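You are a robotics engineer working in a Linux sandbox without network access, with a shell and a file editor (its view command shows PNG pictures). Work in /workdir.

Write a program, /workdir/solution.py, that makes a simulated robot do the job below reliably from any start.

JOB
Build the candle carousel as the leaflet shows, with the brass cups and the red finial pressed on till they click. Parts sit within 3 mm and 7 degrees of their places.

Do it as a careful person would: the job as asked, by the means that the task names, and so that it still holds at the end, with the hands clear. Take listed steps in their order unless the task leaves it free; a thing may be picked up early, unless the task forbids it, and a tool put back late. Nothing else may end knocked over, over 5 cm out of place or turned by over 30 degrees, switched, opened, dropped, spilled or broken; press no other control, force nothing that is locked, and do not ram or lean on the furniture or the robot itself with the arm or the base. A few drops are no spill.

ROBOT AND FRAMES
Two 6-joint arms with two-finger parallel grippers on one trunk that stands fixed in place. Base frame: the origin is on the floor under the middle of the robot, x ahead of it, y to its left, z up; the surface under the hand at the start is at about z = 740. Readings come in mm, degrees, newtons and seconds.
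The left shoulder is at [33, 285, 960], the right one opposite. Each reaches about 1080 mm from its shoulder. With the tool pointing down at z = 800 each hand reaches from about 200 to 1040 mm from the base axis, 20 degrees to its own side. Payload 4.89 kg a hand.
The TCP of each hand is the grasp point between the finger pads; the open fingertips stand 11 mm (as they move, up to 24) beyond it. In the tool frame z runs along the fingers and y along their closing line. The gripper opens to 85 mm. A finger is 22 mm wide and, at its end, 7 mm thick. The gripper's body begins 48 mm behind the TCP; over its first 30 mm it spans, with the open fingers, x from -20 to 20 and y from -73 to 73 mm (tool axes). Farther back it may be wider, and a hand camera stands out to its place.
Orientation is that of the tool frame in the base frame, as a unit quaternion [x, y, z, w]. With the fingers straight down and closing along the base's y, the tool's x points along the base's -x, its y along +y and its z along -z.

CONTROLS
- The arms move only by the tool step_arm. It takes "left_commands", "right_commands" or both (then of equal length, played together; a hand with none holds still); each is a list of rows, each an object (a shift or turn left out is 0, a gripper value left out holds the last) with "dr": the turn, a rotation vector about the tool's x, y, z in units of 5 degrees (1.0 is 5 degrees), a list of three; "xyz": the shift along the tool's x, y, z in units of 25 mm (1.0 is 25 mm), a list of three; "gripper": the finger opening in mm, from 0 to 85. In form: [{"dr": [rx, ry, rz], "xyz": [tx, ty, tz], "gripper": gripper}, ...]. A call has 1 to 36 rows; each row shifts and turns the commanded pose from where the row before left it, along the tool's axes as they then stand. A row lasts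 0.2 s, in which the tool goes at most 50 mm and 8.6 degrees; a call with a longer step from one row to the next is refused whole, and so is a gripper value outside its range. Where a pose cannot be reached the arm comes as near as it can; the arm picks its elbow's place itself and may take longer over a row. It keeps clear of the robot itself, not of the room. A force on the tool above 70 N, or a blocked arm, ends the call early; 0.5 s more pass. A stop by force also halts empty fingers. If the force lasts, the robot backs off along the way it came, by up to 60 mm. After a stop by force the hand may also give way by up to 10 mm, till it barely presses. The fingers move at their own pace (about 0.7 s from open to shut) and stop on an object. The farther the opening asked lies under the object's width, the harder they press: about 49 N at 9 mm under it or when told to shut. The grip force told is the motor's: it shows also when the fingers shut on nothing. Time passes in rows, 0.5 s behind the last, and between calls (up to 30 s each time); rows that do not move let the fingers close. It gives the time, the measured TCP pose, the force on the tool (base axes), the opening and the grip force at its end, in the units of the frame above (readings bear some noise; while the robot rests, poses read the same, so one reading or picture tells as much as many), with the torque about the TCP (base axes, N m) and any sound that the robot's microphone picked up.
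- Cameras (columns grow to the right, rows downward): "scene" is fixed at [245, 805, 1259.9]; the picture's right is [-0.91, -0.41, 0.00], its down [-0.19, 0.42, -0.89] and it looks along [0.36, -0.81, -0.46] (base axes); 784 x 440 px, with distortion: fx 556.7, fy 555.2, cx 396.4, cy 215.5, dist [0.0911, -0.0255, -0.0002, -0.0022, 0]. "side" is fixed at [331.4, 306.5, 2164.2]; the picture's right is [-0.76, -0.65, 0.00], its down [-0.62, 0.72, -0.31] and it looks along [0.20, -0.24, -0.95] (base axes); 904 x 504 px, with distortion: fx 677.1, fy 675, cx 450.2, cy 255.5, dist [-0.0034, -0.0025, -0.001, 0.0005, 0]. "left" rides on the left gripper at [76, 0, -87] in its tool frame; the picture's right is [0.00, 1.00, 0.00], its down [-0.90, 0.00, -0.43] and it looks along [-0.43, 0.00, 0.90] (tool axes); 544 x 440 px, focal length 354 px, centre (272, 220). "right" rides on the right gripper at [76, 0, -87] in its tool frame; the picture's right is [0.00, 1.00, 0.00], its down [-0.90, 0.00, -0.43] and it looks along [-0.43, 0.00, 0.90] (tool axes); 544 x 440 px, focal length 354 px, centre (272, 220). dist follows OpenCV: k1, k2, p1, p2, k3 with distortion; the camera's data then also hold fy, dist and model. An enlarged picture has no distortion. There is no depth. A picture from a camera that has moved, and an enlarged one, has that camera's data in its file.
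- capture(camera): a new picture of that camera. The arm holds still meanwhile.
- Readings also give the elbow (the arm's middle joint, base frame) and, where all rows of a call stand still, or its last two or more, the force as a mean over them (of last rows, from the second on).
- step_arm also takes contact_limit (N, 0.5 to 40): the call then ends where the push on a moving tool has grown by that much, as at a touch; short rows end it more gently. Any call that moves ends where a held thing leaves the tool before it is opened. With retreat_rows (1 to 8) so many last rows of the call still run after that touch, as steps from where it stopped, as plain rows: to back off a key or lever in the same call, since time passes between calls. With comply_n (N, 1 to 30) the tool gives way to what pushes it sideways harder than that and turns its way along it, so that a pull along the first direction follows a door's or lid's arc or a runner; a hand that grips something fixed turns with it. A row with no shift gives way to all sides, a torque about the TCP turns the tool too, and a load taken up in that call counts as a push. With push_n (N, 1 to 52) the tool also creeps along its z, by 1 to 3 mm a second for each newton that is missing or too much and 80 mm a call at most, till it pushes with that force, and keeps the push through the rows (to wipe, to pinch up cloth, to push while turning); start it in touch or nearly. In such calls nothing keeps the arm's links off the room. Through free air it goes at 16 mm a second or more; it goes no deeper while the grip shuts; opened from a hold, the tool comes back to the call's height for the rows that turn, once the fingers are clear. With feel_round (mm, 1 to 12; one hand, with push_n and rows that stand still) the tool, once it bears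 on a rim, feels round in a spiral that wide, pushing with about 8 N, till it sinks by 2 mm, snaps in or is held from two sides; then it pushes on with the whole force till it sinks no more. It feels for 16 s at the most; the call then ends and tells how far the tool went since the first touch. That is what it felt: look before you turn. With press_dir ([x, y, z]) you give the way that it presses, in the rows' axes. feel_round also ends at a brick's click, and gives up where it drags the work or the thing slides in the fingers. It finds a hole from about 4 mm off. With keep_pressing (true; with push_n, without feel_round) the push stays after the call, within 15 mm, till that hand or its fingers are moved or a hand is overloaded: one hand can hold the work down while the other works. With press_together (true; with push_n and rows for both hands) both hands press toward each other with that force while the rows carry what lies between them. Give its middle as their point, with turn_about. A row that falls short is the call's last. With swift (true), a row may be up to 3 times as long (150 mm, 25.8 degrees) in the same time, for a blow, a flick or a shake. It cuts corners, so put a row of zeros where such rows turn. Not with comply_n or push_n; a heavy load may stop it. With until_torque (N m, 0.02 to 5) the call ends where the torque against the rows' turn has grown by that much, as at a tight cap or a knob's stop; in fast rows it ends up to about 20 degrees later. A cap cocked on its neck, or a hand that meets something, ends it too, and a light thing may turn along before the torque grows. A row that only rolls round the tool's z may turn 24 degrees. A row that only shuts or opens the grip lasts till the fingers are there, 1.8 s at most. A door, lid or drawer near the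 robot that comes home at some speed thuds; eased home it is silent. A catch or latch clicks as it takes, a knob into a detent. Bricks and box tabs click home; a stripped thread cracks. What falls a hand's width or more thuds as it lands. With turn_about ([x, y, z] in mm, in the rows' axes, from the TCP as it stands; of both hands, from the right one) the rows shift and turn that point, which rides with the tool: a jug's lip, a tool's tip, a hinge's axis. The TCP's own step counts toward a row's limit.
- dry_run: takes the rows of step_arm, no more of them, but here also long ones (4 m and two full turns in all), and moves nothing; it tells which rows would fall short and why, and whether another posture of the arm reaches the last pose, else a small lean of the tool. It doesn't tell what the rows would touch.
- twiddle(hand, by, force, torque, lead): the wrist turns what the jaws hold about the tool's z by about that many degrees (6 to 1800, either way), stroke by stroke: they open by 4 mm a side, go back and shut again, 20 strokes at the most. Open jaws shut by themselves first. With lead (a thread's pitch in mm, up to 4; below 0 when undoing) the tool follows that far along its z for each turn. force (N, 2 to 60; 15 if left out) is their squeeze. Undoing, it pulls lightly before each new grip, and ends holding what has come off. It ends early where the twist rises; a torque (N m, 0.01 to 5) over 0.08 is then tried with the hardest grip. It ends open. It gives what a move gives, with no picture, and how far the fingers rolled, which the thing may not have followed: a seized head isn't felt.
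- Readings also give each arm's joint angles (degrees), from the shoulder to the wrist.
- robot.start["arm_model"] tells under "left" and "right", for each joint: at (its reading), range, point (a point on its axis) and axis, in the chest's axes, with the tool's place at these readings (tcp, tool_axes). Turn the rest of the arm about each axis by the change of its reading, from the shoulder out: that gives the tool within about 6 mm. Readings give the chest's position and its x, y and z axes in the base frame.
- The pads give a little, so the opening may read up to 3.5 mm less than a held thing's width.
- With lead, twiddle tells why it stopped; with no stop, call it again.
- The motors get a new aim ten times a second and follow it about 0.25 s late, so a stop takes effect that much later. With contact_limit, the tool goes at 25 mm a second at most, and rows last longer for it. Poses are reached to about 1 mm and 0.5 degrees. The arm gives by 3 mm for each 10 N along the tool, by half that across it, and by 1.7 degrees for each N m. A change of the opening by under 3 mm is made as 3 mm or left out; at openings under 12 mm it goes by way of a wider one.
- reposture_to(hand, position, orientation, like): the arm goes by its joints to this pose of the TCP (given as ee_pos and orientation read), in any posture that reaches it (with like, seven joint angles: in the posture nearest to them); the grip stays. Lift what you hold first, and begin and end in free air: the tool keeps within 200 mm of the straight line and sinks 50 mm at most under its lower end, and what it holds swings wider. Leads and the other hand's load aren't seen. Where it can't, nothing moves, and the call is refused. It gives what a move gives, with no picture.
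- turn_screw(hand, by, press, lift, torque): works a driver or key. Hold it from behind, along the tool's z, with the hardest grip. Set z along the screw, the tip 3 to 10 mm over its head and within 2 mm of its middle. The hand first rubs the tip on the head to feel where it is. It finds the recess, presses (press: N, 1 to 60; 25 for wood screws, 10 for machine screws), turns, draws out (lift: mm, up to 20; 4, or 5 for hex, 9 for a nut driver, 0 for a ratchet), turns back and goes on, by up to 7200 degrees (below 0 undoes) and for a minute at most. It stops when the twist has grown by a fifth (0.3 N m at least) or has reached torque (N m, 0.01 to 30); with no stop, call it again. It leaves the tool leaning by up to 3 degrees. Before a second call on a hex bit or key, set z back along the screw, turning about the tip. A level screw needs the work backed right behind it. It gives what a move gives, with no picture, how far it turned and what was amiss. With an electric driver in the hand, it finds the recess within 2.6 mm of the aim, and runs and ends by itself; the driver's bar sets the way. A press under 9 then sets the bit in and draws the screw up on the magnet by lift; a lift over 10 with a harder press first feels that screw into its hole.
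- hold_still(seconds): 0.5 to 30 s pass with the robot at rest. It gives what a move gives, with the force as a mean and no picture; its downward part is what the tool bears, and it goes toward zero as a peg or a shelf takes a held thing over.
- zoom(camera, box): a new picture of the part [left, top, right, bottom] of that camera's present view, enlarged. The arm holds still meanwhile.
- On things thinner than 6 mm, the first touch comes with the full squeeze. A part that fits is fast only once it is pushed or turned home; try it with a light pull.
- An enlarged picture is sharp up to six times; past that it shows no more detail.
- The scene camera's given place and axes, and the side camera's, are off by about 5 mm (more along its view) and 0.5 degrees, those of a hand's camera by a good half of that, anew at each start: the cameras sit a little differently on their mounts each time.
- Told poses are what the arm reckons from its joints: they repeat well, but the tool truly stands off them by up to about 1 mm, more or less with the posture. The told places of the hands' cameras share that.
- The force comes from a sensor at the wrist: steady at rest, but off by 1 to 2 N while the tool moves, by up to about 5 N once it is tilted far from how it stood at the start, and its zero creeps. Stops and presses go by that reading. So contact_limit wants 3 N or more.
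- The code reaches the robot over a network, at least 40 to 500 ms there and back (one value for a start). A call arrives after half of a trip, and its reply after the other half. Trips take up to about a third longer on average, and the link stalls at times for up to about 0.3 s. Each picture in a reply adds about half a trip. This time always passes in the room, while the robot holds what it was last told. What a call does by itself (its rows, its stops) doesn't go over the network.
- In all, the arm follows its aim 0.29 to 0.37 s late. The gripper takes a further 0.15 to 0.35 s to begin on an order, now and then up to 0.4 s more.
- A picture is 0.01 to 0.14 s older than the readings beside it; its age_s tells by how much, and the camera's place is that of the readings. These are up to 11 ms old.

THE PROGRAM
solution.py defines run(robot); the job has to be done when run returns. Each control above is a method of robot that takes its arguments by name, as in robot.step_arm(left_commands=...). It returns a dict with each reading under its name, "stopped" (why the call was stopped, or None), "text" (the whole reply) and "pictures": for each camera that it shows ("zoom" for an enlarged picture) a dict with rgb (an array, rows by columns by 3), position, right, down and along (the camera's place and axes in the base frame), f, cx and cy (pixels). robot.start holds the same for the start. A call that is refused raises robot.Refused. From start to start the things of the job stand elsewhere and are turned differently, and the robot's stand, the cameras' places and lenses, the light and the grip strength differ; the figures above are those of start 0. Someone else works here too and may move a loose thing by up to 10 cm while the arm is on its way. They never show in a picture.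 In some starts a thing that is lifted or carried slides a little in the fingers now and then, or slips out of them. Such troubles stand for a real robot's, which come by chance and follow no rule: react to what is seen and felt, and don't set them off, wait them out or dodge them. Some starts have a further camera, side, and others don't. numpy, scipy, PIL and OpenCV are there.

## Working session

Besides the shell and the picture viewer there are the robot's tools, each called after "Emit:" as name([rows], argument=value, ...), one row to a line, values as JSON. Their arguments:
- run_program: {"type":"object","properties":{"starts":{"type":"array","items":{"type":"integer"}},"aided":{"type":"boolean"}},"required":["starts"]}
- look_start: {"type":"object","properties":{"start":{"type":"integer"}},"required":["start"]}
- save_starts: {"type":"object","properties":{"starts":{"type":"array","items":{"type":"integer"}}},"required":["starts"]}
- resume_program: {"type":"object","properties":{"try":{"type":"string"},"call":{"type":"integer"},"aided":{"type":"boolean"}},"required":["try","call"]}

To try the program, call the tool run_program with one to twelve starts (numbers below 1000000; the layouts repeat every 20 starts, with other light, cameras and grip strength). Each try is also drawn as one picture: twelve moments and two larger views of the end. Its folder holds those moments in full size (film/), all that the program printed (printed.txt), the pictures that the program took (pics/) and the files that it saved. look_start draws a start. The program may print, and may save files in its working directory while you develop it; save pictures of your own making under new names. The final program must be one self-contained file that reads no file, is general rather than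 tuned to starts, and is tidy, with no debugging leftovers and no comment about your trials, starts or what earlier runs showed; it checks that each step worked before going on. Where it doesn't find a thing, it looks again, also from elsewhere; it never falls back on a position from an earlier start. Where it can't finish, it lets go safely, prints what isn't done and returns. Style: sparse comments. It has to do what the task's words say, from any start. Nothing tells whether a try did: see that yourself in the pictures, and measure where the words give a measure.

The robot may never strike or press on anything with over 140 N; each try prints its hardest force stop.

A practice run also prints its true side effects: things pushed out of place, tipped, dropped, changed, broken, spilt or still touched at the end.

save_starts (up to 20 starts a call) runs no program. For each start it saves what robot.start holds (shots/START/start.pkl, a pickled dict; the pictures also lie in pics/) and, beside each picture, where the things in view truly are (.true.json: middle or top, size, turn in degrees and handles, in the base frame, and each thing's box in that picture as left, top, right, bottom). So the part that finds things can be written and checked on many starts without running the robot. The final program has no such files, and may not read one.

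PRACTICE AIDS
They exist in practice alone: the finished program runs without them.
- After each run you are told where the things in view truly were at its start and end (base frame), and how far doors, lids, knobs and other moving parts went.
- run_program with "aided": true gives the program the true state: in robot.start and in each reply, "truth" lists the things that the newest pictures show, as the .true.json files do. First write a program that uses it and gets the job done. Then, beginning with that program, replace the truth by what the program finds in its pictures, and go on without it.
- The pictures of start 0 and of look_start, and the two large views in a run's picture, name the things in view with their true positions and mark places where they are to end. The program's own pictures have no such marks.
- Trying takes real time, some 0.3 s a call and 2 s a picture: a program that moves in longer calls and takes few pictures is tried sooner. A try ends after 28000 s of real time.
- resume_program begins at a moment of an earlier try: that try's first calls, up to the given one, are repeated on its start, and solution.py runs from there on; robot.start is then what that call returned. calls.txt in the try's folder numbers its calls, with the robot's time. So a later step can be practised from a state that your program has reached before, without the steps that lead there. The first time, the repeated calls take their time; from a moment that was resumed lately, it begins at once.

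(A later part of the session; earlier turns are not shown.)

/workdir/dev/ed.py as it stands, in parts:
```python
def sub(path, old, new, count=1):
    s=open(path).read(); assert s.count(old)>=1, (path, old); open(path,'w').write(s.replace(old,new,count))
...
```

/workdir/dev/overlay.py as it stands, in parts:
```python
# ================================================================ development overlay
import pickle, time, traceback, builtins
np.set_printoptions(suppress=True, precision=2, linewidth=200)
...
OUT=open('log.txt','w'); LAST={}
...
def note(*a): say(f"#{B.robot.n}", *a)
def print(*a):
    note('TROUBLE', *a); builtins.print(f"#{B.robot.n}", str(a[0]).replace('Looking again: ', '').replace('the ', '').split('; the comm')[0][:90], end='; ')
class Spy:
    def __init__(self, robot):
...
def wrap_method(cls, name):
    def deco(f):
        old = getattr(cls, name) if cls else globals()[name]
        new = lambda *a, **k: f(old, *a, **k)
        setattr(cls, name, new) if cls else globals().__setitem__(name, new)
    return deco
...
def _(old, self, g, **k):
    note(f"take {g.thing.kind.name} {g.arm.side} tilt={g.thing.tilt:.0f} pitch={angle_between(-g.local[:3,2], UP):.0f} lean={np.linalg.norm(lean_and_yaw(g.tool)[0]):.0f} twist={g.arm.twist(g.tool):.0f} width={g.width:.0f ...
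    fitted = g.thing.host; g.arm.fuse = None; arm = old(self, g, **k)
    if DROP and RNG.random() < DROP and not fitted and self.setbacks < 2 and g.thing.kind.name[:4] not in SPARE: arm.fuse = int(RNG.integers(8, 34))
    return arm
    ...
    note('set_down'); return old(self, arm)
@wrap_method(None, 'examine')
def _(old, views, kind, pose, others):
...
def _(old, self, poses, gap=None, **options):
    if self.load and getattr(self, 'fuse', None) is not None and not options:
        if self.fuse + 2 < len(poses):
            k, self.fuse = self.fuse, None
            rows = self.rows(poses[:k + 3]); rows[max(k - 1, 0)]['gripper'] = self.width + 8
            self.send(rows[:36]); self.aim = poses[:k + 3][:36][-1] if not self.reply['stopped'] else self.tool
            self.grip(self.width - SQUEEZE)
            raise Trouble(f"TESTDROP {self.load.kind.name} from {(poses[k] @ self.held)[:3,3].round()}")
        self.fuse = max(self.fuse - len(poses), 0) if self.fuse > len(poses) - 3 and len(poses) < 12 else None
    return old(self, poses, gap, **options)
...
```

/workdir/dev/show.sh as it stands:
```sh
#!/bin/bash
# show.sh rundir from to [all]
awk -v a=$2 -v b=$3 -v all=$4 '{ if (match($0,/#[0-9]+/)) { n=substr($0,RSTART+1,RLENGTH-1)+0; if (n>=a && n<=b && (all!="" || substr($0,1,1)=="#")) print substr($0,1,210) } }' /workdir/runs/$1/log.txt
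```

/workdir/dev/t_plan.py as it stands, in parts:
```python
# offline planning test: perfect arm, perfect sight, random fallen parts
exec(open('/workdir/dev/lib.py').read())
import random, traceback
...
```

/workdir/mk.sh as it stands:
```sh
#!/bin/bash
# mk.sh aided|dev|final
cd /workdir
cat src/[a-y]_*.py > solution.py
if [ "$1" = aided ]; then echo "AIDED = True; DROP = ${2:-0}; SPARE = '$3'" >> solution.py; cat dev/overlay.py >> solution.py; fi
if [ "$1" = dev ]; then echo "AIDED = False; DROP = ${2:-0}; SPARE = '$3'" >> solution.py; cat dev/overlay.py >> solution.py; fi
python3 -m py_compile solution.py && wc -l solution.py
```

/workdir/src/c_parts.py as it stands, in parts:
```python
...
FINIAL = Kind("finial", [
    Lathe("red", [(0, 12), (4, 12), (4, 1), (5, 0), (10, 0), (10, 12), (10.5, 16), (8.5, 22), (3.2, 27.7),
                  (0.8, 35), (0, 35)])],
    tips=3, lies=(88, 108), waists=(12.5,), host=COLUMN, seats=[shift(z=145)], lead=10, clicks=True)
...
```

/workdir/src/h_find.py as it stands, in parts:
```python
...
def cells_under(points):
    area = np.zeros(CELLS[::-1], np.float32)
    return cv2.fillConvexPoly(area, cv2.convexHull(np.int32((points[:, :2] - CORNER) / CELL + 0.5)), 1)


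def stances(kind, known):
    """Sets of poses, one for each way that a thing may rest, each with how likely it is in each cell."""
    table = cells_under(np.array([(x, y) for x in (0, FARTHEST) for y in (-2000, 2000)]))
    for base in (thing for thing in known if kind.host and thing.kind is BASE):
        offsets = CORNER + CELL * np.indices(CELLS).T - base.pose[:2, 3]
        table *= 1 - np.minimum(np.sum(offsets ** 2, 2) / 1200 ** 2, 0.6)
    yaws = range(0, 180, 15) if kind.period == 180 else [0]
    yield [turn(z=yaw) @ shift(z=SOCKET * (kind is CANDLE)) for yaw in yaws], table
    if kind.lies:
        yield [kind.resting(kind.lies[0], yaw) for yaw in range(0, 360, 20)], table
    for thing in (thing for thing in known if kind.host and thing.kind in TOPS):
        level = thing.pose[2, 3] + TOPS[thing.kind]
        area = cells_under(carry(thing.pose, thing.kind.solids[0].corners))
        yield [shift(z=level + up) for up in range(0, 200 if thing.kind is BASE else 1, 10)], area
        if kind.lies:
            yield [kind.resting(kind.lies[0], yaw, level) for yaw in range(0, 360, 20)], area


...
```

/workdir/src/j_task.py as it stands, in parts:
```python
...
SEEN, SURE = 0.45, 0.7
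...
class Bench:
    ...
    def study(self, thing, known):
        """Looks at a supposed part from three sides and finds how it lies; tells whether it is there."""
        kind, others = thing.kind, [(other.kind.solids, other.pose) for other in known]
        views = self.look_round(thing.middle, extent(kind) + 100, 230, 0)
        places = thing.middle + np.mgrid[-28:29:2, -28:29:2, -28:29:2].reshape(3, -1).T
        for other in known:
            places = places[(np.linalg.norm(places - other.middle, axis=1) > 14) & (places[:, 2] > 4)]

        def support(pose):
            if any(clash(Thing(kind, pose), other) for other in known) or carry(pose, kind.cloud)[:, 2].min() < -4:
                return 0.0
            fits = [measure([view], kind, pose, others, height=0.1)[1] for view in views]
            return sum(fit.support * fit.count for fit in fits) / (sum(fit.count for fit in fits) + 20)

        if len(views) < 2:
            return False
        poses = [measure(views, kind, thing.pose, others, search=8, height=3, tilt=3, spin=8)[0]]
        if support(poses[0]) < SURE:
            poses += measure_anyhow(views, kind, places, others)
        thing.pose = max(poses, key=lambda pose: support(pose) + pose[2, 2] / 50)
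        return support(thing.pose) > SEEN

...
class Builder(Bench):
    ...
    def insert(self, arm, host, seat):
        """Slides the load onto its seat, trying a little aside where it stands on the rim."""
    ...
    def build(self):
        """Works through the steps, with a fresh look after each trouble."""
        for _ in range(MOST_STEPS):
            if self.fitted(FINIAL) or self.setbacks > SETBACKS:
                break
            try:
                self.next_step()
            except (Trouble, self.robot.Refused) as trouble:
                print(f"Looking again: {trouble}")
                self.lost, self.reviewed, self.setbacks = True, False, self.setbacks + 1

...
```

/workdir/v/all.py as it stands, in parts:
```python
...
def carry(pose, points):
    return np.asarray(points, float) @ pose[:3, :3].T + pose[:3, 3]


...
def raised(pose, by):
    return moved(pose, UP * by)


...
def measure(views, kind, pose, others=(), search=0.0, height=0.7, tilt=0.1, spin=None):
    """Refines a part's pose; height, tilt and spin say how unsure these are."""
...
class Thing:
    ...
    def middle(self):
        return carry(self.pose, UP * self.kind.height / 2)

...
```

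```bash
cd /workdir; for s in 113 114 115 116; do echo == $s; grep -v "^  \|find " runs/013_start$s/log.txt | grep -v "inspect\|hold\|press\| end \|tilt=0 pitch=0\|set_down" | cut -c1-150; done
```

```text
== 113
#38 calibrated right level=740.48 mount=[-3.79  1.92  7.41] [ 0.11 -0.2  -0.19] s=0.87
#60 calibrated left level=739.42 mount=[-3.3   0.99 -3.47] [-0.04  0.07 -0.22] s=0.85
#328 review [] twist -0.7 91 89 75 84 87 88 82 93 94 92 95 91 80 86 84 87 82 81 92 89 95 90 76 85 83 83 86 90 85 90
#364 TROUBLE Looking again: TESTDROP fan wheel from [ 744. -232.  277.]
#385 study fan wheel [ 742. -233.   17.] 0 -> True [ 742. -232.   17.] 0 s=[0.86, 0.91, 0.89] | true-est [ 0.6 -0.  -0.3] tilt 0
#392 review [] twist -0.8 90 91 85 85 86 83 78 84 93 86 88 94 90 82 85 78 85 83 79 89 89 83 95 92 77 84 86 79 86 86 84 86 89
#421 review [] twist -0.8 90 90 82 84 83 82 0 74 88 86 93 84 97 90 80 83 0 84 82 0 86 90 87 86 96 92 84 83 81 74 85 85 0 87 87 79
#421 take finial left tilt=89 pitch=85 lean=4 twist=43 width=20 gap=36
#436 take finial left tilt=88 pitch=58 lean=30 twist=157 width=20 gap=36
#463 TROUBLE Looking again: TESTDROP finial from [657.  35. 314.]
#484 study finial [832. 365.  17.] 0 -> True [837. 362.  10.] 88 s=[0.84, 0.87, 0.83] | true-est [ 1.9 -0.9  0.8] tilt 88
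#491 review [] twist -0.3 81 83 77 82 82 80 82 92 82 0 85 82 94 88 77 82 79 80 78 85 89 84 89 81 82 83 81 81 75 78 79 83 93 88 79 81
#491 take finial left tilt=88 pitch=58 lean=30 twist=147 width=20 gap=36
#502 TROUBLE Looking again: TESTDROP finial from [521. 240.  27.]
#525 study finial [545. 252.  10.] 88 -> True [546. 253.  10.] 88 s=[0.87, 0.84, 0.88] | true-est [ 1.3 -0.9  1. ] tilt 88
#532 review [] twist -0.4 81 86 73 83 83 80 84 87 85 0 86 81 95 88 76 81 79 76 80 83 88 88 89 82 82 83 83 82 80 76 78 83 85 87 74 81
#532 take finial left tilt=88 pitch=58 lean=30 twist=118 width=20 gap=36
#580 review [] twist -0.6 82 84 75 82 77 77 84 84 81 0 87 82 94 88 75 82 78 81 79 83 89 81 91 79 82 81 82 82 82 77 81 79 96 87 83 82
cpu 418 pictures 189
== 114
#37 calibrated right level=741.64 mount=[1.88 2.29 3.63] [-0.19  0.21  0.26] s=0.89
#58 calibrated left level=739.82 mount=[ 5.44 -1.43 -1.42] [-0.25 -0.05  0.09] s=0.84
#180 TROUBLE Looking again: TESTDROP brass cup from [457.   6. 123.]
#202 study brass cup [760.   4.  15.] 0 -> True [760.   4.  16.] 0 s=[0.82, 0.81, 0.88] | true-est [ 0.9 -0.4 -0.6] tilt 0
#209 study brass cup [446.   2.  15.] 0 -> True [446.   2.  15.] 0 s=[0.86, 0.86, 0.86] | true-est [ 0.5 -0.3 -0.5] tilt 0
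#216 study brass cup [776. 104.  15.] 0 -> True [775. 104.  16.] 0 s=[0.84, 0.8, 0.9] | true-est [ 0.7  0.1 -0.6] tilt 0
#223 review [] twist 0.8 80 80 73 84 87 83 86 89 85 77 86 84 88 83 83 81 78 85 82 81 82
#294 TROUBLE Looking again: TESTDROP brass cup from [611.  21. 123.]
#315 study brass cup [640.  17.  36.] 0 -> True [641.  17.  36.] 0 s=[0.88, 0.85, 0.82] | true-est [-0.3  0.4  0.3] tilt 0
#356 TROUBLE Looking again: TESTDROP candle from [628. -15. 111.]
#371 fallen: small red candle [624. -45.  20.] tilt 67 yaw 172.0
#378 study candle [ 505. -226.   60.] 0 -> True [ 504. -226.   60.] 0 s=[0.51, 0.62, 0.59] | true-est [ -0.3   0.2 -15.8] tilt 0
#385 study candle [ 505. -136.   44.] 0 -> True [ 505. -136.   43.] 0 s=[0.88, 0.86, 0.89] | true-est [0.  0.  0.5] tilt 0
#392 study candle [621. -38.   7.] 90 -> True [624. -43.  20.] 66 s=[0.91, 0.94, 0.93] | true-est [0.1 0.6 0.8] tilt 67
#401 review [] twist 0.7 80 82 72 84 87 86 84 83 86 75 85 82 86 84 76 83 81 85 82 81 85
#449 take candle right tilt=66 pitch=58 lean=8 twist=106 width=14 gap=30
#494 review [] twist 0.6 79 85 71 83 86 82 85 89 92 88 87 85 75 85 85 85 84 87 91 92 79 83 77 84 83 84 83 91 84 87
#548 review [] twist -0.2 81 82 76 81 80 76 82 87 84 0 89 82 95 88 76 83 78 82 83 82 87 88 88 82 83 82 74 81 70 79 79 89 84 88 79 83
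#548 take finial left tilt=88 pitch=135 lean=47 twist=49 width=20 gap=36
#562 take finial left tilt=88 pitch=58 lean=30 twist=1 width=20 gap=36
#573 TROUBLE Looking again: TESTDROP finial from [419. 290.  24.]
#596 study finial [459. 289.  11.] 88 -> True [460. 289.  11.] 88 s=[0.95, 0.94, 0.99] | true-est [ 0.7 -0.5  0.2] tilt 88
#603 review [] twist -0.1 75 81 68 80 83 75 81 89 85 0 89 81 95 89 76 83 80 81 84 85 87 89 86 83 82 84 78 81 81 77 76 88 81 87 84 82
#603 take finial right tilt=88 pitch=58 lean=30 twist=128 width=20 gap=36
#616 TROUBLE Looking again: TESTDROP finial from [442. 290.  26.]
#638 study finial [460. 244.  11.] 88 -> True [461. 244.  11.] 88 s=[0.96, 0.94, 0.87] | true-est [0.5 0.  0.3] tilt 88
#645 review [] twist -0.3 80 83 72 82 85 76 80 87 84 0 87 81 93 89 75 83 80 81 80 78 89 85 87 82 82 83 77 81 75 82 82 87 85 87 80 83
#645 take finial left tilt=88 pitch=55 lean=33 twist=10 width=20 gap=36
#649 TROUBLE Looking again: the finial is not where it was
#672 study finial [372. 278.  10.] 88 -> True [374. 277.  11.] 88 s=[0.95, 0.92, 0.91] | true-est [ 0.8 -0.2 -0. ] tilt 88
#679 review [] twist 0.0 84 83 70 80 81 77 81 81 85 0 88 81 94 89 75 83 81 81 82 84 89 88 86 84 84 83 77 81 73 80 79 89 83 87 83 83
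#679 take finial left tilt=88 pitch=58 lean=30 twist=155 width=20 gap=36
#727 review [] twist -0.2 85 83 72 82 83 78 80 80 86 0 94 81 94 88 73 81 79 81 81 84 87 79 88 82 81 84 79 79 73 76 79 86 96 84 83 85
cpu 629 pictures 242
== 115
#38 calibrated right level=740.91 mount=[ 2.25  3.91 -2.95] [-0.14 -0.46  0.06] s=0.87
#60 calibrated left level=739.44 mount=[3.14 3.97 0.99] [-0.    0.1  -0.11] s=0.87
#113 TROUBLE Looking again: TESTDROP tree from [659. 302. 142.]
#128 fallen: wooden fir tree [611. 329.  12.] tilt 102 yaw 35.0
#136 study tree [612. 327.  11.] 102 -> True [612. 328.  12.] 102 s=[0.83, 0.89, 0.87] | true-est [-1.2  1.1 -0.3] tilt 102
#143 study tree [708. 230.  27.] 0 -> True [708. 231.  27.] 1 s=[0.84, 0.86, 0.84] | true-est [-0.8  0.3 -0.3] tilt 0
#150 study tree [624. 363.  27.] 0 -> True [624. 364.  28.] 0 s=[0.81, 0.85, 0.83] | true-est [-0.3  0.7 -0.6] tilt 0
#161 TROUBLE Looking again: TESTDROP tree from [690. 171. 142.]
#176 fallen: wooden fir tree [676. 248.  12.] tilt 102 yaw 85.0 wooden fir tree [611. 329.  12.] tilt 102 yaw 35.0 wooden fir tree [740. 290.  12.] ti
#184 study tree [612. 328.  11.] 103 -> True [612. 328.  12.] 102 s=[0.84, 0.86, 0.89] | true-est [-1.3  1.1  0.1] tilt 102
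#191 study tree [677. 247.  11.] 102 -> True [677. 247.  12.] 102 s=[0.83, 0.84, 0.72] | true-est [-0.9  0.5 -0.2] tilt 102
#198 study tree [740. 289.  11.] 102 -> True [740. 289.  12.] 102 s=[0.86, 0.86, 0.78] | true-est [-0.4  1.  -0. ] tilt 102
#198 take tree left tilt=102 pitch=58 lean=44 twist=44 width=27 gap=43
#235 take tree left tilt=102 pitch=58 lean=44 twist=7 width=27 gap=43
#271 take tree left tilt=102 pitch=58 lean=44 twist=145 width=27 gap=43
#359 take brass cup left tilt=103 pitch=115 lean=12 twist=19 width=34 gap=50
#361 TROUBLE Looking again: the brass cup is not where it was
#384 study brass cup [779. 293.  15.] 0 -> True [779. 293.  15.] 0 s=[0.86, 0.78, 0.83] | true-est [-1.1  1.2  0. ] tilt 0
#391 review [] twist 1.0 87 82 76 85 89 86 85 85 86 80 86 85 86 83 87 85 77 85 78 85 86
#431 TROUBLE Looking again: TESTDROP candle from [727.  56. 135.]
#453 study candle [ 463. -101.   44.] 0 -> True [ 462. -100.   43.] 0 s=[0.9, 0.89, 0.89] | true-est [ 0.7 -1.1  0.9] tilt 0
#460 study candle [467. -57.  43.] 0 -> True [466. -55.  43.] 0 s=[0.91, 0.87, 0.9] | true-est [-0.  -0.8  0.8] tilt 0
#467 study candle [715.  45.  58.] 0 -> True [715.  47.  58.] 0 s=[0.88, 0.85, 0.92] | true-est [-0.  -0.8  0.7] tilt 0
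#504 TROUBLE Looking again: TESTDROP candle from [555.  31. 110.]
#526 study candle [467. -56.  44.] 0 -> True [467. -57.  43.] 0 s=[0.91, 0.92, 0.86] | true-est [-0.7  0.6  0.5] tilt 0
#533 study candle [536.   2.  44.] 0 -> True [537.   1.  38.] 0 s=[0.93, 0.91, 0.86] | true-est [-0.6  1.2  0.1] tilt 0
#540 review [] twist 0.9 85 83 74 83 89 84 87 92 90 86 77 85 85 84 80 85 86 86 78 84 81 85 82 92
#592 review [] twist 0.8 81 83 72 81 86 82 82 94 92 88 95 87 81 86 83 86 82 79 91 92 89 89 79 86 86 85 85 91 88 87
#620 TROUBLE Looking again: the fan wheel is not where it was
#642 study fan wheel [ 675. -190.   17.] 0 -> True [ 668. -197.   17.] 0 s=[0.88, 0.91, 0.89] | true-est [ 0.5 -0.3 -0.2] tilt 0
#650 review [] twist 0.7 89 88 76 84 83 84 83 86 85 0 90 94 88 82 83 81 80 77 86 90 89 90 91 88 83 84 76 80 83 91 87 85 86
#662 TROUBLE Looking again: TESTDROP fan wheel from [695.  75. 277.]
#676 fallen: turned column [647.  71. 141.] tilt 8 yaw 91.0 fan wheel [711.  50. 100.] tilt 54 yaw 155.0 small red candle [742.  76.  72.] tilt 6 yaw 
#682 study fan wheel [713.  45.  98.] 0 -> True [711.  49. 100.] 54 s=[0.84, 0.77, 0.9] | true-est [-0.3  1.4 -0.5] tilt 54
#682 take fan wheel right tilt=54 pitch=15 lean=45 twist=46 width=26 gap=42
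#707 review [] twist -0.5 87 88 76 82 79 83 83 87 86 0 90 95 87 77 84 83 84 79 88 91 91 91 91 91 81 82 83 78 80 91 89 91 88
#736 review [] twist -0.6 88 86 71 80 81 83 84 87 82 0 90 81 96 89 75 82 81 81 80 90 89 85 84 86 92 88 80 81 69 80 81 85 87 88 88 83
#736 take finial left tilt=88 pitch=58 lean=30 twist=48 width=20 gap=36
#785 review [] twist -0.2 87 87 79 84 85 79 86 78 88 0 98 82 97 89 82 85 84 83 76 86 89 85 86 84 91 88 81 79 73 80 81 88 96 86 85 85
cpu 761 pictures 266
== 116
#38 TROUBLE Looking again: the views of the base don't agree
#74 calibrated right level=741.22 mount=[-1.79  1.22 -0.99] [0.06 0.48 0.02] s=0.89
#95 calibrated left level=740.06 mount=[1.75 2.24 2.09] [0.21 0.32 0.25] s=0.83
#198 TROUBLE Looking again: TESTDROP tree from [716. 383. 189.]
#220 study tree [715. 380.  27.] 0 -> True [715. 381.  28.] 0 s=[0.81, 0.81, 0.8] | true-est [-2.1  1.  -0.6] tilt 0
#227 review [] twist 1.0 85 84 76 83 89 83 86 83 78 84 82 83 87 86 75 83 83 82
#289 TROUBLE Looking again: TESTDROP brass cup from [480.  -2. 123.]
#311 study brass cup [460. -26.  15.] 0 -> True [461. -25.  15.] 0 s=[0.85, 0.91, 0.87] | true-est [-1.4  1.7 -0.5] tilt 0
#318 study brass cup [413.  11.  16.] 0 -> True [414.  11.  15.] 0 s=[0.85, 0.87, 0.85] | true-est [-1.9  1.1 -0.1] tilt 0
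#325 review [] twist 0.5 88 81 73 82 88 82 85 82 81 77 84 83 85 81 86 85 78 83 83 81 82
#336 TROUBLE Looking again: TESTDROP brass cup from [480.  26. 123.]
#351 fallen: brass candle cup [406.  29.  14.] tilt 104 yaw -122.0
#357 study brass cup [460. -25.  16.] 0 -> True [460. -23.  15.] 0 s=[0.85, 0.88, 0.82] | true-est [-0.4  0.3  0. ] tilt 0
#364 study brass cup [406.  27.  14.] 102 -> True [407.  29.  14.] 103 s=[0.81, 0.77, 0.79] | true-est [-0.8 -0.1  0.3] tilt 104
#371 review [] twist 0.1 88 85 69 80 80 88 86 91 87 73 80 82 81 75 88 82 74 81 81 78 79
#396 take brass cup left tilt=103 pitch=135 lean=32 twist=21 width=34 gap=50
#412 take brass cup left tilt=103 pitch=58 lean=45 twist=28 width=21 gap=37
#531 review [] twist -0.2 86 82 72 80 82 83 79 87 82 83 92 87 77 82 79 83 78 81 90 87 87 84 75 82 81 74 79 88 80 82
#586 review [] twist -0.5 86 84 78 78 75 79 0 98 89 76 81 76 93 86 75 78 0 80 74 0 84 82 82 81 95 85 77 75 76 73 77 81 0 82 83 76
#586 take finial left tilt=88 pitch=58 lean=30 twist=90 width=20 gap=36
#635 review [] twist 0.3 83 82 73 80 76 80 83 80 82 0 86 81 93 87 73 79 81 79 77 84 90 80 89 80 87 83 84 83 79 80 75 82 89 87 78 81
cpu 532 pictures 208
```

View /workdir/runs/013_start115/film.png

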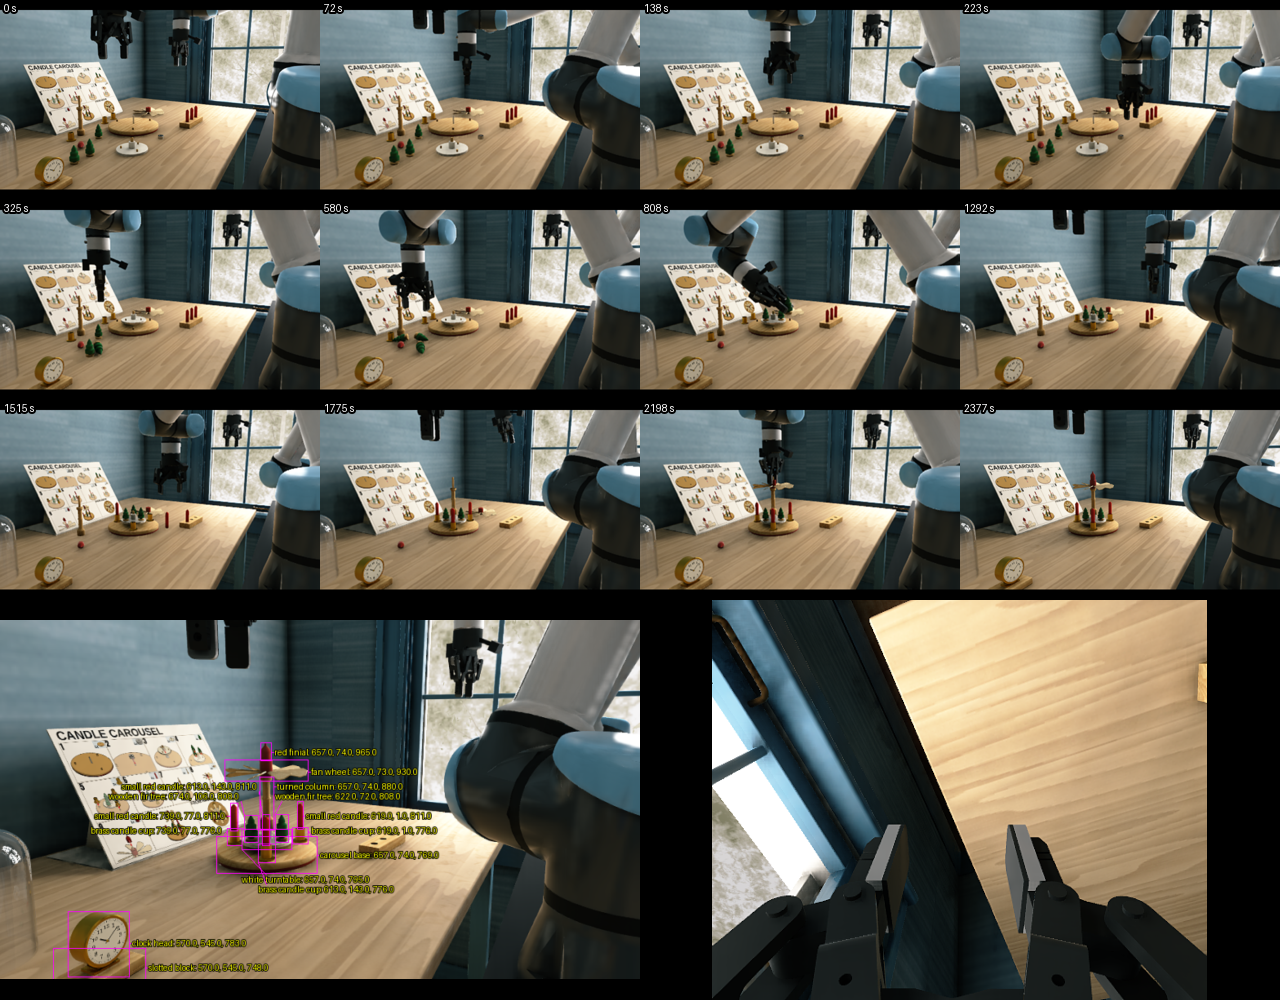

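```bash
cd /workdir; dev/show.sh 013_start114 371 450 | grep -v "find [^c]\|find clock\|find candle b" | cut -c1-170 | head -50; grep "find brass" runs/013_start115/log.txt | cut -c1-160 | head -5
```

```text
#371 find candle 3/3 [0.75 [ 505 -226   22] 0] [0.72 [ 505 -136    6] 0] [0.62 [627 -76   7] 90] next [0.75 [ 504 -227    6] 0]
#371 find column 1/1 [0.82 [727 303   0] 0] next
#371 fallen: small red candle [624. -45.  20.] tilt 67 yaw 172.0
#371 find candle 6/6 [0.75 [ 505 -226   22] 0] [0.72 [ 505 -136    6] 0] [0.62 [627 -76   7] 90] [0.35 [625 -40   6] 0] [0.33 [ 634 -100    7] 90] [0.60 [ 503 -253   29] 
#378 study candle [ 505. -226.   60.] 0 -> True [ 504. -226.   60.] 0 s=[0.51, 0.62, 0.59] | true-est [ -0.3   0.2 -15.8] tilt 0
#385 study candle [ 505. -136.   44.] 0 -> True [ 505. -136.   43.] 0 s=[0.88, 0.86, 0.89] | true-est [0.  0.  0.5] tilt 0
#392 study candle [621. -38.   7.] 90 -> True [624. -43.  20.] 66 s=[0.91, 0.94, 0.93] | true-est [0.1 0.6 0.8] tilt 67
#401 review [] twist 0.7 80 82 72 84 87 86 84 83 86 75 85 82 86 84 76 83 81 85 82 81 85
#401 take candle right tilt=0 pitch=0 lean=0 twist=4 width=14 gap=30
#404 inspect candle at [ 504.9 -225.9   20.1] x=[ 0.5  0.1 -1.7 -0.  -0.  -0. ] s=0.59 n=162 | true-est [ -0.9   0.  -14.1] tilt 0
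#406 inspect candle at [ 504.9 -225.9   17.6] x=[ 0.   0.  -2.5 -0.  -0.  -0. ] s=0.58 n=315 | true-est [ -0.9  -0.  -11.6] tilt 0
#410 inspect candle at [ 504.5 -226.1   17.6] x=[-0.4 -0.2 -0.   0.   0.   0. ] s=0.50 n=137 | true-est [ -0.5   0.2 -11.6] tilt 0
#413 inspect base at [593.2  70.5   0.1] x=[ 0.9 -0.5 -0.  -0.  -0.   0. ] s=0.97 n=103 | true-est [-0.3  0.5 -0.5] tilt 0
#414 inspect brass cup at [675.3  69.5  20.8] x=[-0.  -0.2 -0.   0.  -0.1  0. ] s=0.88 n=458 | true-est [-0.3  0.5  0.2] tilt 0
#415 hold candle SLID x=[3.1 8.9 6.4 0.1] sd=[1.2 1.6 0.6 0.1] s=0.88/10 held=[ 2.2 -0.1 72.1] 2 | true-est [ 1.3  1.  -3.5] tilt 0
#417 hold candle x=[0.  0.  0.  0.1] sd=[0.2 0.3 0.2 0.1] s=0.85/2 held=[ 2.2  0.  72.1] 2 | true-est [ 1.5  1.7 -3.1] tilt 2
#425 press 8 off [ 0.  -1.2 15.6] -> [-0.6 -1.2  4.1] 
#428 inspect candle at [674.9  69.1  35.8] x=[-0.4 -0.4 -0.  -0.   0.2 -0. ] s=0.91 n=152 | true-est [-0.1 -0.2  0.2] tilt 0
#428 take candle right tilt=0 pitch=0 lean=0 twist=1 width=14 gap=30
#430 inspect candle at [ 505.8 -135.1    4.3] x=[ 0.8  0.8 -1.2 -0.  -0.  -0. ] s=0.90 n=138 | true-est [-0.7 -0.8  1.7] tilt 0
#432 inspect candle at [ 505.2 -135.9    5.4] x=[-0.6 -0.8  1.1 -0.  -0.  -0. ] s=0.88 n=285 | true-est [-0.1  0.1  0.6] tilt 0
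#436 inspect candle at [ 505.4 -136.5    5.5] x=[ 0.2 -0.6  0.1  0.   0.   0. ] s=0.85 n=125 | true-est [-0.3  0.7  0.5] tilt 1
#439 inspect base at [593.3  70.2   0.1] x=[ 0.  -0.3 -0.  -0.   0.   0. ] s=0.89 n=107 | true-est [-0.4  0.7 -0.5] tilt 0
#440 inspect brass cup at [553.1 141.7  21. ] x=[ 0.  -0.  -0.   0.  -0.1  0. ] s=0.89 n=459 | true-est [-0.2  0.3  0. ] tilt 0
#441 hold candle x=[0.  0.2 0.  0.4] sd=[0.2 0.3 0.2 0.1] s=0.86/2 held=[-0.4 -0.1 64.5] 0 | true-est [0.1 0.9 0.6] tilt 0
#443 hold candle x=[-0.3  0.2  0.3  0. ] sd=[1.1 1.3 0.6 0.1] s=0.83/2 held=[-0.3 -0.1 64.4] 0 | true-est [-0.5  0.7  0.8] tilt 0
#446 press 8 off [-0.2 -0.6 -0.4] -> [-0.  -0.6  0.4] 
#449 inspect candle at [552.4 141.3  36. ] x=[-0.7 -0.5 -0.   0.   0.1 -0. ] s=0.89 n=150 | true-est [0.4 0.7 0. ] tilt 0
#449 take candle right tilt=66 pitch=58 lean=8 twist=106 width=14 gap=30
#17 find brass cup 3/3 [0.72 [820  -4   0] 0] [0.66 [813  63   0] 0] [0.85 [775 289   0] 0] next [0.55 [819 -21  18] 103]
#60 find brass cup 3/3 [0.79 [817  67   0] 0] [0.83 [827  -6   0] 0] [0.85 [779 293   0] 0] next [0.59 [803  71  17] 103]
#128 find brass cup 3/3 [0.89 [826  -5   1] 0] [0.81 [779 293   0] 0] [0.86 [816  67   0] 0] next [0.62 [818  82  17] 103]
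#176 find brass cup 3/3 [0.75 [767 298  17] 103] [0.77 [817  67   0] 0] [0.86 [827  -6   0] 0] next [0.80 [778 293   0] 0]
#376 find brass cup 1/1 [0.85 [779 293   0] 0] next [0.52 [766 300  17] 103]
```

```bash
cd /workdir; cp -r src v/src_013; cat > /tmp/e.py <<'E'
import sys; sys.path.insert(0,'/workdir/dev')
from ed import *
J='/workdir/src/j_task.py'; H='/workdir/src/h_find.py'; O='/workdir/dev/overlay.py'
sub(H,'''for yaw in range(0, 360, 20)], table''','''for yaw in range(0, 360, 20)], table * (1 if kind is FINIAL else 0.85)''')
sub(H,'''        area = cells_under(carry(thing.pose''','''        area = 0.8 * cells_under(carry(thing.pose''')
sub(J,'''        poses = [measure(views, kind, thing.pose, others, search=8, height=3, tilt=3, spin=8)[0]]
        if support(poses[0]) < SURE:''','''        poses = [measure(views, kind, raised(thing.pose, up), others, search=8, height=3, tilt=3, spin=8)[0]
                 for up in (0, -14)]
        if max(map(support, poses)) < SURE:''')
sub(J,'except (Trouble, self.robot.Refused) as trouble','except (Trouble, ValueError, self.robot.Refused) as trouble')
sub(O,'''        if self.fuse + 2 < len(poses):
            k, self.fuse = self.fuse, None''','''        if self.fuse + 2 < len(poses) or len(poses) > 14:
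            k, self.fuse = min(self.fuse, len(poses) - 4, 32), None''')
sub(O,'RNG.integers(8, 34)','RNG.integers(10, 44)')
sub(O,'''def print(*a):
''','''def print(*a):
    if isinstance(sys.exc_info()[1], ValueError): traceback.print_exc(file=OUT)
''')
sub(O,'import pickle, time,','import sys, pickle, time,')
sub(O,'''@wrap_method(None, 'examine')''','''@wrap_method(Builder, 'set_aside')
def _(old, self, thing, *a):
    note('set_aside', thing.kind.name, thing.middle.round(), len(a and a[0])); return old(self, thing, *a)
@wrap_method(Builder, 'nudge')
def _(old, self, thing):
    note('nudge', thing.kind.name, thing.middle.round()); return old(self, thing)
@wrap_method(None, 'examine')''')
E
python3 /tmp/e.py; ./mk.sh aided 0.35; cat > dev/sum.sh <<'E'
#!/bin/bash
for d in "$@"; do echo == $d; grep -v "^  \|find " /workdir/runs/$d/log.txt | grep -v "inspect\|hold\|press\| end \|tilt=0 pitch=0\|set_down\|review \[\]\|calibrated" | grep -v "study.* 0 -> True.* 0 s=\[0.[89]" | sed 's/Looking again: //' | cut -c1-150; done
E
chmod +x dev/sum.sh
```

```text
1954 solution.py
```

Emit:
run_program(starts=[117,118,119,120,129,130], aided=true)

```text
start 117: the simulator could not run this start; take another

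start 118: the simulator could not run this start; take another

start 119: the program ran to its end; ended at 4010 s after 1143 calls; force stops 0; side effects: none; picture: runs/014_start119/film.png
truly, at the start (base frame, mm): carousel base middle [571.0, 67.0, 769.0], turned -91.0 degrees; steel bearing middle [696.0, 206.0, 746.0], turned 119.0 degrees; white turntable middle [595.0, 272.0, 762.0], turned -152.0 degrees; wooden fir tree middle [351.0, 192.0, 767.0], turned -38.0 degrees; wooden fir tree middle [775.0, 19.0, 767.0], turned 92.0 degrees; wooden fir tree middle [725.0, 450.0, 767.0], turned 174.0 degrees; turned column middle [752.0, 265.0, 817.0], turned 91.0 degrees; fan wheel middle [610.0, -147.0, 757.0], turned -89.0 degrees; small red candle middle [451.0, -103.0, 781.0], turned 73.0 degrees; small red candle middle [438.0, -146.0, 781.0], turned 73.0 degrees; small red candle middle [425.0, -189.0, 781.0], turned 73.0 degrees; red finial middle [726.0, 104.0, 751.0], turned -151.0 degrees; brass candle cup middle [743.0, 341.0, 755.0], turned -49.0 degrees; brass candle cup middle [777.0, 192.0, 755.0], turned -176.0 degrees; brass candle cup middle [764.0, -33.0, 755.0], turned -85.0 degrees; clock head middle [520.0, 545.0, 783.0], turned -90.0 degrees
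truly, at the end (base frame, mm): carousel base middle [477.0, 86.0, 769.0], turned -92.0 degrees; white turntable middle [477.0, 86.0, 795.0], turned 146.0 degrees; wooden fir tree middle [497.0, 116.0, 808.0], turned 3.0 degrees; wooden fir tree middle [493.0, 53.0, 808.0], turned 101.0 degrees; wooden fir tree middle [441.0, 88.0, 808.0], turned 96.0 degrees; turned column middle [477.0, 86.0, 880.0], turned 12.0 degrees; fan wheel middle [477.0, 86.0, 930.0], turned -78.0 degrees; small red candle middle [439.0, 158.0, 811.0], turned 88.0 degrees; small red candle middle [559.0, 83.0, 811.0], turned 71.0 degrees; small red candle middle [433.0, 17.0, 811.0], turned -132.0 degrees; red finial middle [477.0, 86.0, 965.0], turned 53.0 degrees; brass candle cup middle [559.0, 83.0, 776.0], turned -38.0 degrees; brass candle cup middle [439.0, 158.0, 776.0], turned 152.0 degrees; brass candle cup middle [433.0, 16.0, 776.0], turned 5.0 degrees; clock head middle [520.0, 545.0, 783.0], turned -90.0 degrees; slotted block middle [520.0, 545.0, 748.0], turned 90.0 degrees
#71 TESTDROP bearing from [615.  68. 128.]; #106 TESTDROP bearing from [573.  67. 128.]; #229 TESTDROP tree from [485.  94. 142.]; #349 TESTDROP brass cup from [541. 147. 123.]; #398 TESTDROP brass cup from [539. 230.  54.]; #497 TESTDROP candle from [590. 108. 110.]; #602 TESTDROP candle from [463.  -9. 111.]; #688 TESTDROP column from [660. 190. 137.]; #746 TESTDROP column from [512.  70. 137.]; #776 out of place or in way: tree; #838 column is not where it was; #897 TESTDROP column from [541.  74. 137.]; #960 TESTDROP fan wheel from [578. -50. 277.]; #1060 TESTDROP finial from [515.  99. 315.]; VERDICT 14 [1.5 0.  2. ]

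start 120: the program ran to its end; ended at 3028 s after 782 calls; force stops 0; side effects: none; picture: runs/014_start120/film.png
truly, at the start (base frame, mm): carousel base middle [523.0, 58.0, 769.0], turned 44.0 degrees; steel bearing middle [805.0, 328.0, 746.0], turned -58.0 degrees; white turntable middle [498.0, 292.0, 762.0], turned 153.0 degrees; wooden fir tree middle [762.0, 25.0, 767.0], turned -13.0 degrees; wooden fir tree middle [687.0, 315.0, 767.0], turned 174.0 degrees; wooden fir tree middle [705.0, 208.0, 767.0], turned 3.0 degrees; turned column middle [774.0, 147.0, 817.0], turned 72.0 degrees; fan wheel middle [793.0, -308.0, 757.0], turned 75.0 degrees; small red candle middle [595.0, -203.0, 781.0], turned 105.0 degrees; small red candle middle [607.0, -247.0, 781.0], turned 105.0 degrees; small red candle middle [618.0, -290.0, 781.0], turned 105.0 degrees; red finial middle [847.0, 228.0, 751.0], turned -93.0 degrees; brass candle cup middle [729.0, -47.0, 755.0], turned 123.0 degrees; brass candle cup middle [802.0, 91.0, 755.0], turned 32.0 degrees; brass candle cup middle [808.0, -102.0, 755.0], turned 63.0 degrees; candle block middle [607.0, -247.0, 751.0], turned 105.0 degrees
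truly, at the end (base frame, mm): carousel base middle [523.0, 57.0, 769.0], turned 44.0 degrees; white turntable middle [523.0, 57.0, 795.0], turned 163.0 degrees; wooden fir tree middle [636.0, -182.0, 752.0], turned -50.0 degrees; wooden fir tree middle [488.0, 49.0, 808.0], turned 177.0 degrees; wooden fir tree middle [534.0, 92.0, 808.0], turned -75.0 degrees; turned column middle [774.0, 147.0, 817.0], turned 72.0 degrees; fan wheel middle [793.0, -308.0, 757.0], turned 75.0 degrees; small red candle middle [594.0, -202.0, 781.0], turned 103.0 degrees; small red candle middle [607.0, -247.0, 781.0], turned 105.0 degrees; small red candle middle [618.0, -290.0, 781.0], turned 105.0 degrees; red finial middle [847.0, 228.0, 751.0], turned -93.0 degrees; brass candle cup middle [729.0, -47.0, 755.0], turned 123.0 degrees; brass candle cup middle [802.0, 91.0, 755.0], turned 32.0 degrees; brass candle cup middle [808.0, -102.0, 755.0], turned 63.0 degrees; clock head middle [620.0, 495.0, 783.0], turned -90.0 degrees; slotted block middle [620.0, 495.0, 748.0], turned 90.0 degrees
#119 TESTDROP tree from [598. 178. 142.]; #167 TESTDROP tree from [572. 128. 142.]; #251 TESTDROP tree from [527.  42. 142.]; #291 TESTDROP tree from [417. 333.  52.]; #376 TESTDROP tree from [584.  16. 142.]; #411 there was no room to grip tree; #442 there was no room to grip tree; #474 there was no room to grip tree; #509 there was no room to grip tree; #542 there was no room to grip tree; #577 there was no room to grip tree; #610 there was no room to grip tree; #645 there was no room to grip tree; #677 there was no room to grip tree; #709 there was no room to grip tree; #744 there was no room to grip tree; #775 there was no room to grip tree; #778 Not in place: 1 x tree; #778 Not in place: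 3 x brass cup; #778 Not in place: 3 x candle; #778 Not in place: 1 x column; #778 Not in place: 1 x fan wheel; #778 Not in place: 1 x finial; VERDICT 14 [485.9 102.   16. ]

start 129: the program ran to its end; ended at 4385 s after 1147 calls; force stops 0; side effects: none; picture: runs/014_start129/film.png
truly, at the start (base frame, mm): carousel base middle [541.0, 119.0, 769.0], turned -97.0 degrees; steel bearing middle [731.0, 171.0, 746.0], turned -48.0 degrees; white turntable middle [780.0, 456.0, 762.0], turned -117.0 degrees; wooden fir tree middle [890.0, 169.0, 767.0], turned 55.0 degrees; wooden fir tree middle [674.0, 336.0, 767.0], turned -147.0 degrees; wooden fir tree middle [751.0, 250.0, 767.0], turned -112.0 degrees; turned column middle [894.0, 333.0, 817.0], turned 97.0 degrees; fan wheel middle [806.0, -160.0, 757.0], turned -46.0 degrees; small red candle middle [587.0, -61.0, 781.0], turned 101.0 degrees; small red candle middle [596.0, -105.0, 781.0], turned 101.0 degrees; small red candle middle [605.0, -149.0, 781.0], turned 101.0 degrees; red finial middle [846.0, 239.0, 751.0], turned 3.0 degrees; brass candle cup middle [907.0, 395.0, 755.0], turned -94.0 degrees; brass candle cup middle [784.0, 165.0, 755.0], turned 102.0 degrees; brass candle cup middle [858.0, 67.0, 755.0], turned -144.0 degrees; candle block middle [596.0, -105.0, 751.0], turned 101.0 degrees
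truly, at the end (base frame, mm): carousel base middle [569.0, 201.0, 769.0], turned -97.0 degrees; white turntable middle [569.0, 201.0, 795.0], turned -95.0 degrees; wooden fir tree middle [533.0, 204.0, 808.0], turned 47.0 degrees; wooden fir tree middle [584.0, 168.0, 808.0], turned 43.0 degrees; wooden fir tree middle [590.0, 230.0, 808.0], turned -147.0 degrees; turned column middle [570.0, 201.0, 880.0], turned 175.0 degrees; fan wheel middle [570.0, 201.0, 930.0], turned -35.0 degrees; small red candle middle [537.0, 276.0, 811.0], turned 125.0 degrees; small red candle middle [520.0, 136.0, 811.0], turned 69.0 degrees; small red candle middle [651.0, 191.0, 811.0], turned 83.0 degrees; red finial middle [625.0, -69.0, 750.0], turned 44.0 degrees; brass candle cup middle [520.0, 135.0, 776.0], turned -100.0 degrees; brass candle cup middle [651.0, 191.0, 776.0], turned 94.0 degrees; brass candle cup middle [537.0, 276.0, 776.0], turned -167.0 degrees; clock head middle [670.0, 595.0, 783.0], turned -90.0 degrees
#38 views of base don't agree; #155 TESTDROP tree from [629. 255. 142.]; #324 brass cup is not where it was; #416 TESTDROP candle from [560. 310. 136.]; #562 TESTDROP column from [608. 190. 137.]; #621 TESTDROP column from [710.  20.  15.]; #755 TESTDROP finial from [607. 191. 315.]; #787 there was no room to grip finial; #818 left arm did not get there (stopped in row 9 (left hand): arm was blocked (forearm on some; #849 left arm did not get there (stopped in row 9 (left hand): arm was blocked (forearm on some; #882 there was no room to grip finial; #915 there was no room to grip finial; #948 there was no room to grip finial; #979 left arm did not get there (stopped in row 8 (left hand): arm was blocked (forearm on some; #1010 left arm did not get there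 (stopped in row 8 (left hand): arm was blocked (forearm on some; #1041 left arm did not get there (stopped in row 9 (left hand): arm was blocked (forearm on some; #1072 left arm did not get there (stopped in row 9 (left hand): arm was blocked (forearm on some; #1105 there was no room to grip finial; #1139 there was no room to grip finial; #1143 Not in place: 1 x finial; VERDICT 14 [347.2  88.    2. ]

start 130: the simulator could not run this start; take another
```

```bash
cd /workdir; ls runs | grep 014; dev/show.sh 014_start120 404 445 all | grep -v "find " | cut -c1-190 | head -40; dev/sum.sh 014_start120 | tail -22 | head -12
```

```text
014_start117
014_start118
014_start119
014_start120
014_start129
014_start130
#404 review [] twist -0.7 91 89 80 87 92 90 91 89 80 86 85 86 86 92 79 86 87 85
#404 set_aside tree [ 620. -160.   12.] 0
#404 nudge tree [ 620. -160.   12.]
  #405 t=1287.8 r 36r  [383.5, -474.7, 1100.0] F [-0.4, 1.1, 0.5] g 85.2 0.0  
  #406 t=1290.0 r 5r  [380.7, -480.6, 1100.1] F [-0.54, 0.75, 0.64] g 85.2 0.0  
  #407 t=1298.3 l 36r  [577.1, -130.9, 862.0] F [-0.1, 1.1, 1.1] g 0.0 42.1  
  #408 t=1300.4 l 6r  [577.2, -130.8, 809.0] F [-0.17, 0.94, 1.14] g 0.0 41.9  
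  #409 t=1304.1 l 14r {'contact_limit': 4} [577.2, -130.6, 769.5] F [-0.3, 1.0, 1.2] g 0.0 42.0  
  #410 t=1309.7 l 23r {'contact_limit': 4} [616.4, -153.9, 770.8] F [-0.6, 1.3, 0.7] g 0.0 42.2  
  #411 t=1312.4 l 9r  [616.1, -153.7, 810.3] F [0.01, 1.41, 0.63] g 0.0 41.8  
#411 TROUBLE Looking again: there was no room to grip the tree
  #412 t=1313.9 l 3r  [616.1, -153.7, 810.2] F [0.02, 1.46, 0.67] g 0.0 41.4  
  #413 t=1316.7 l 9r  [616.4, -153.8, 859.7] F [-0.5, 1.8, 0.2] g 0.0 41.4  
  #414 t=1322.9 l 26r  [523.1, 129.3, 1113.2] F [0.41, -1.02, -0.41] g 85.2 0.1  
  #416 t=1327.2 l 14r  [744.0, 132.2, 1113.8] F [0.07, -0.82, -0.22] g 85.2 0.2  
  #418 t=1331.8 l 16r  [753.3, 418.2, 1113.5] F [0.73, -1.23, -0.96] g 85.2 0.0  
  #420 t=1336.1 l 14r  [523.7, 418.6, 1113.3] F [0.22, -0.8, -0.11] g 85.2 0.0  
  #422 t=1340.2 l 13r  [380.4, 548.9, 1101.3] F [0.14, -0.16, -0.17] g 85.2 0.1  
  #423 t=1344.7 r 17r  [524.0, -199.9, 1112.4] F [-1.64, 0.48, 0.25] g 85.2 0.0  
  #425 t=1348.9 r 14r  [753.6, -200.2, 1112.5] F [-1.6, 0.83, 0.96] g 85.2 0.1  
#426 fallen: wooden fir tree [ 636. -182.   12.] tilt 102 yaw -53.0
  #427 t=1386.6 r 33r  [636.4, -160.7, 871.0] F [-0.65, 1.26, 0.83] g 85.2 0.0  
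  #429 t=1393.5 r 26r  [613.8, -186.2, 871.5] F [-0.6, 1.75, 0.38] g 85.2 0.1  
  #431 t=1399.9 r 25r  [643.7, -204.3, 871.5] F [-1.09, 1.77, 0.62] g 85.2 0.0  
#432 study tree [ 635. -183.   11.] 102 -> True [ 635. -183.   12.] 102 s=[0.91, 0.84, 0.9] | true-est [ 0.7  0.5 -0.1] tilt 102
  #433 t=1409.2 r 36r  [489.5, 133.3, 956.8] F [-0.5, 0.5, 0.8] g 85.2 0.0  
  #434 t=1411.7 r 8r  [481.4, 151.7, 957.0] F [-0.25, 0.56, 0.45] g 85.2 0.0  
  #436 t=1418.3 r 26r  [437.4, -0.8, 957.3] F [0.35, 2.34, 0.04] g 85.2 0.1  
  #438 t=1425.0 r 26r  [595.3, -17.3, 958.0] F [-2.08, 1.46, 0.35] g 85.2 0.1  
#439 review [] twist -0.5 89 86 84 89 92 92 92 90 77 82 83 88 95 91 79 85 86 84
#439 set_aside tree [ 635. -183.   12.] 0
#439 nudge tree [ 635. -183.   12.]
  #440 t=1448.4 r 26r  [612.2, -223.3, 807.2] F [-0.76, 1.21, 0.83] g 0.0 40.5  
  #441 t=1450.5 r 14r {'contact_limit': 4} [612.3, -223.4, 795.2] F [-0.7, 1.0, 1.0] g 0.0 40.9 stopped in row 6 (right hand): TOUCH 
  #442 t=1452.5 r 5r  [612.3, -223.5, 806.7] F [-1.31, 0.89, 0.63] g 0.0 39.6  
#442 TROUBLE Looking again: there was no room to grip the tree
  #443 t=1454.0 r 3r  [612.3, -223.5, 806.7] F [-1.25, 0.9, 0.56] g 0.0 40.3  
  #444 t=1456.7 r 9r  [612.3, -223.4, 856.5] F [-0.6, 1.2, 0.8] g 0.0 40.3  
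  #445 t=1463.1 r 27r  [483.8, -140.2, 1112.9] F [-1.08, 1.19, 0.67] g 85.2 0.1  
#692 fallen: wooden fir tree [ 636. -182.   12.] tilt 102 yaw -50.0
#699 study tree [ 635. -183.   11.] 103 -> True [ 635. -182.   12.] 102 s=[0.92, 0.83, 0.9] | true-est [0.8 0.3 0.1] tilt 102
#706 set_aside tree [ 635. -182.   12.] 0
#706 nudge tree [ 635. -182.   12.]
#709 TROUBLE there was no room to grip the tree
#724 fallen: wooden fir tree [ 636. -182.   12.] tilt 102 yaw -50.0
#731 study tree [ 635. -182.   11.] 103 -> True [ 635. -183.   12.] 102 s=[0.92, 0.85, 0.91] | true-est [0.7 0.5 0.4] tilt 102
#738 set_aside tree [ 635. -183.   12.] 0
#738 nudge tree [ 635. -183.   12.]
#744 TROUBLE there was no room to grip the tree
#759 fallen: wooden fir tree [ 636. -182.   12.] tilt 102 yaw -50.0
#765 study tree [ 635. -183.   11.] 103 -> True [ 635. -182.   12.] 102 s=[0.92, 0.82, 0.89] | true-est [1.  0.4 0.1] tilt 102
```

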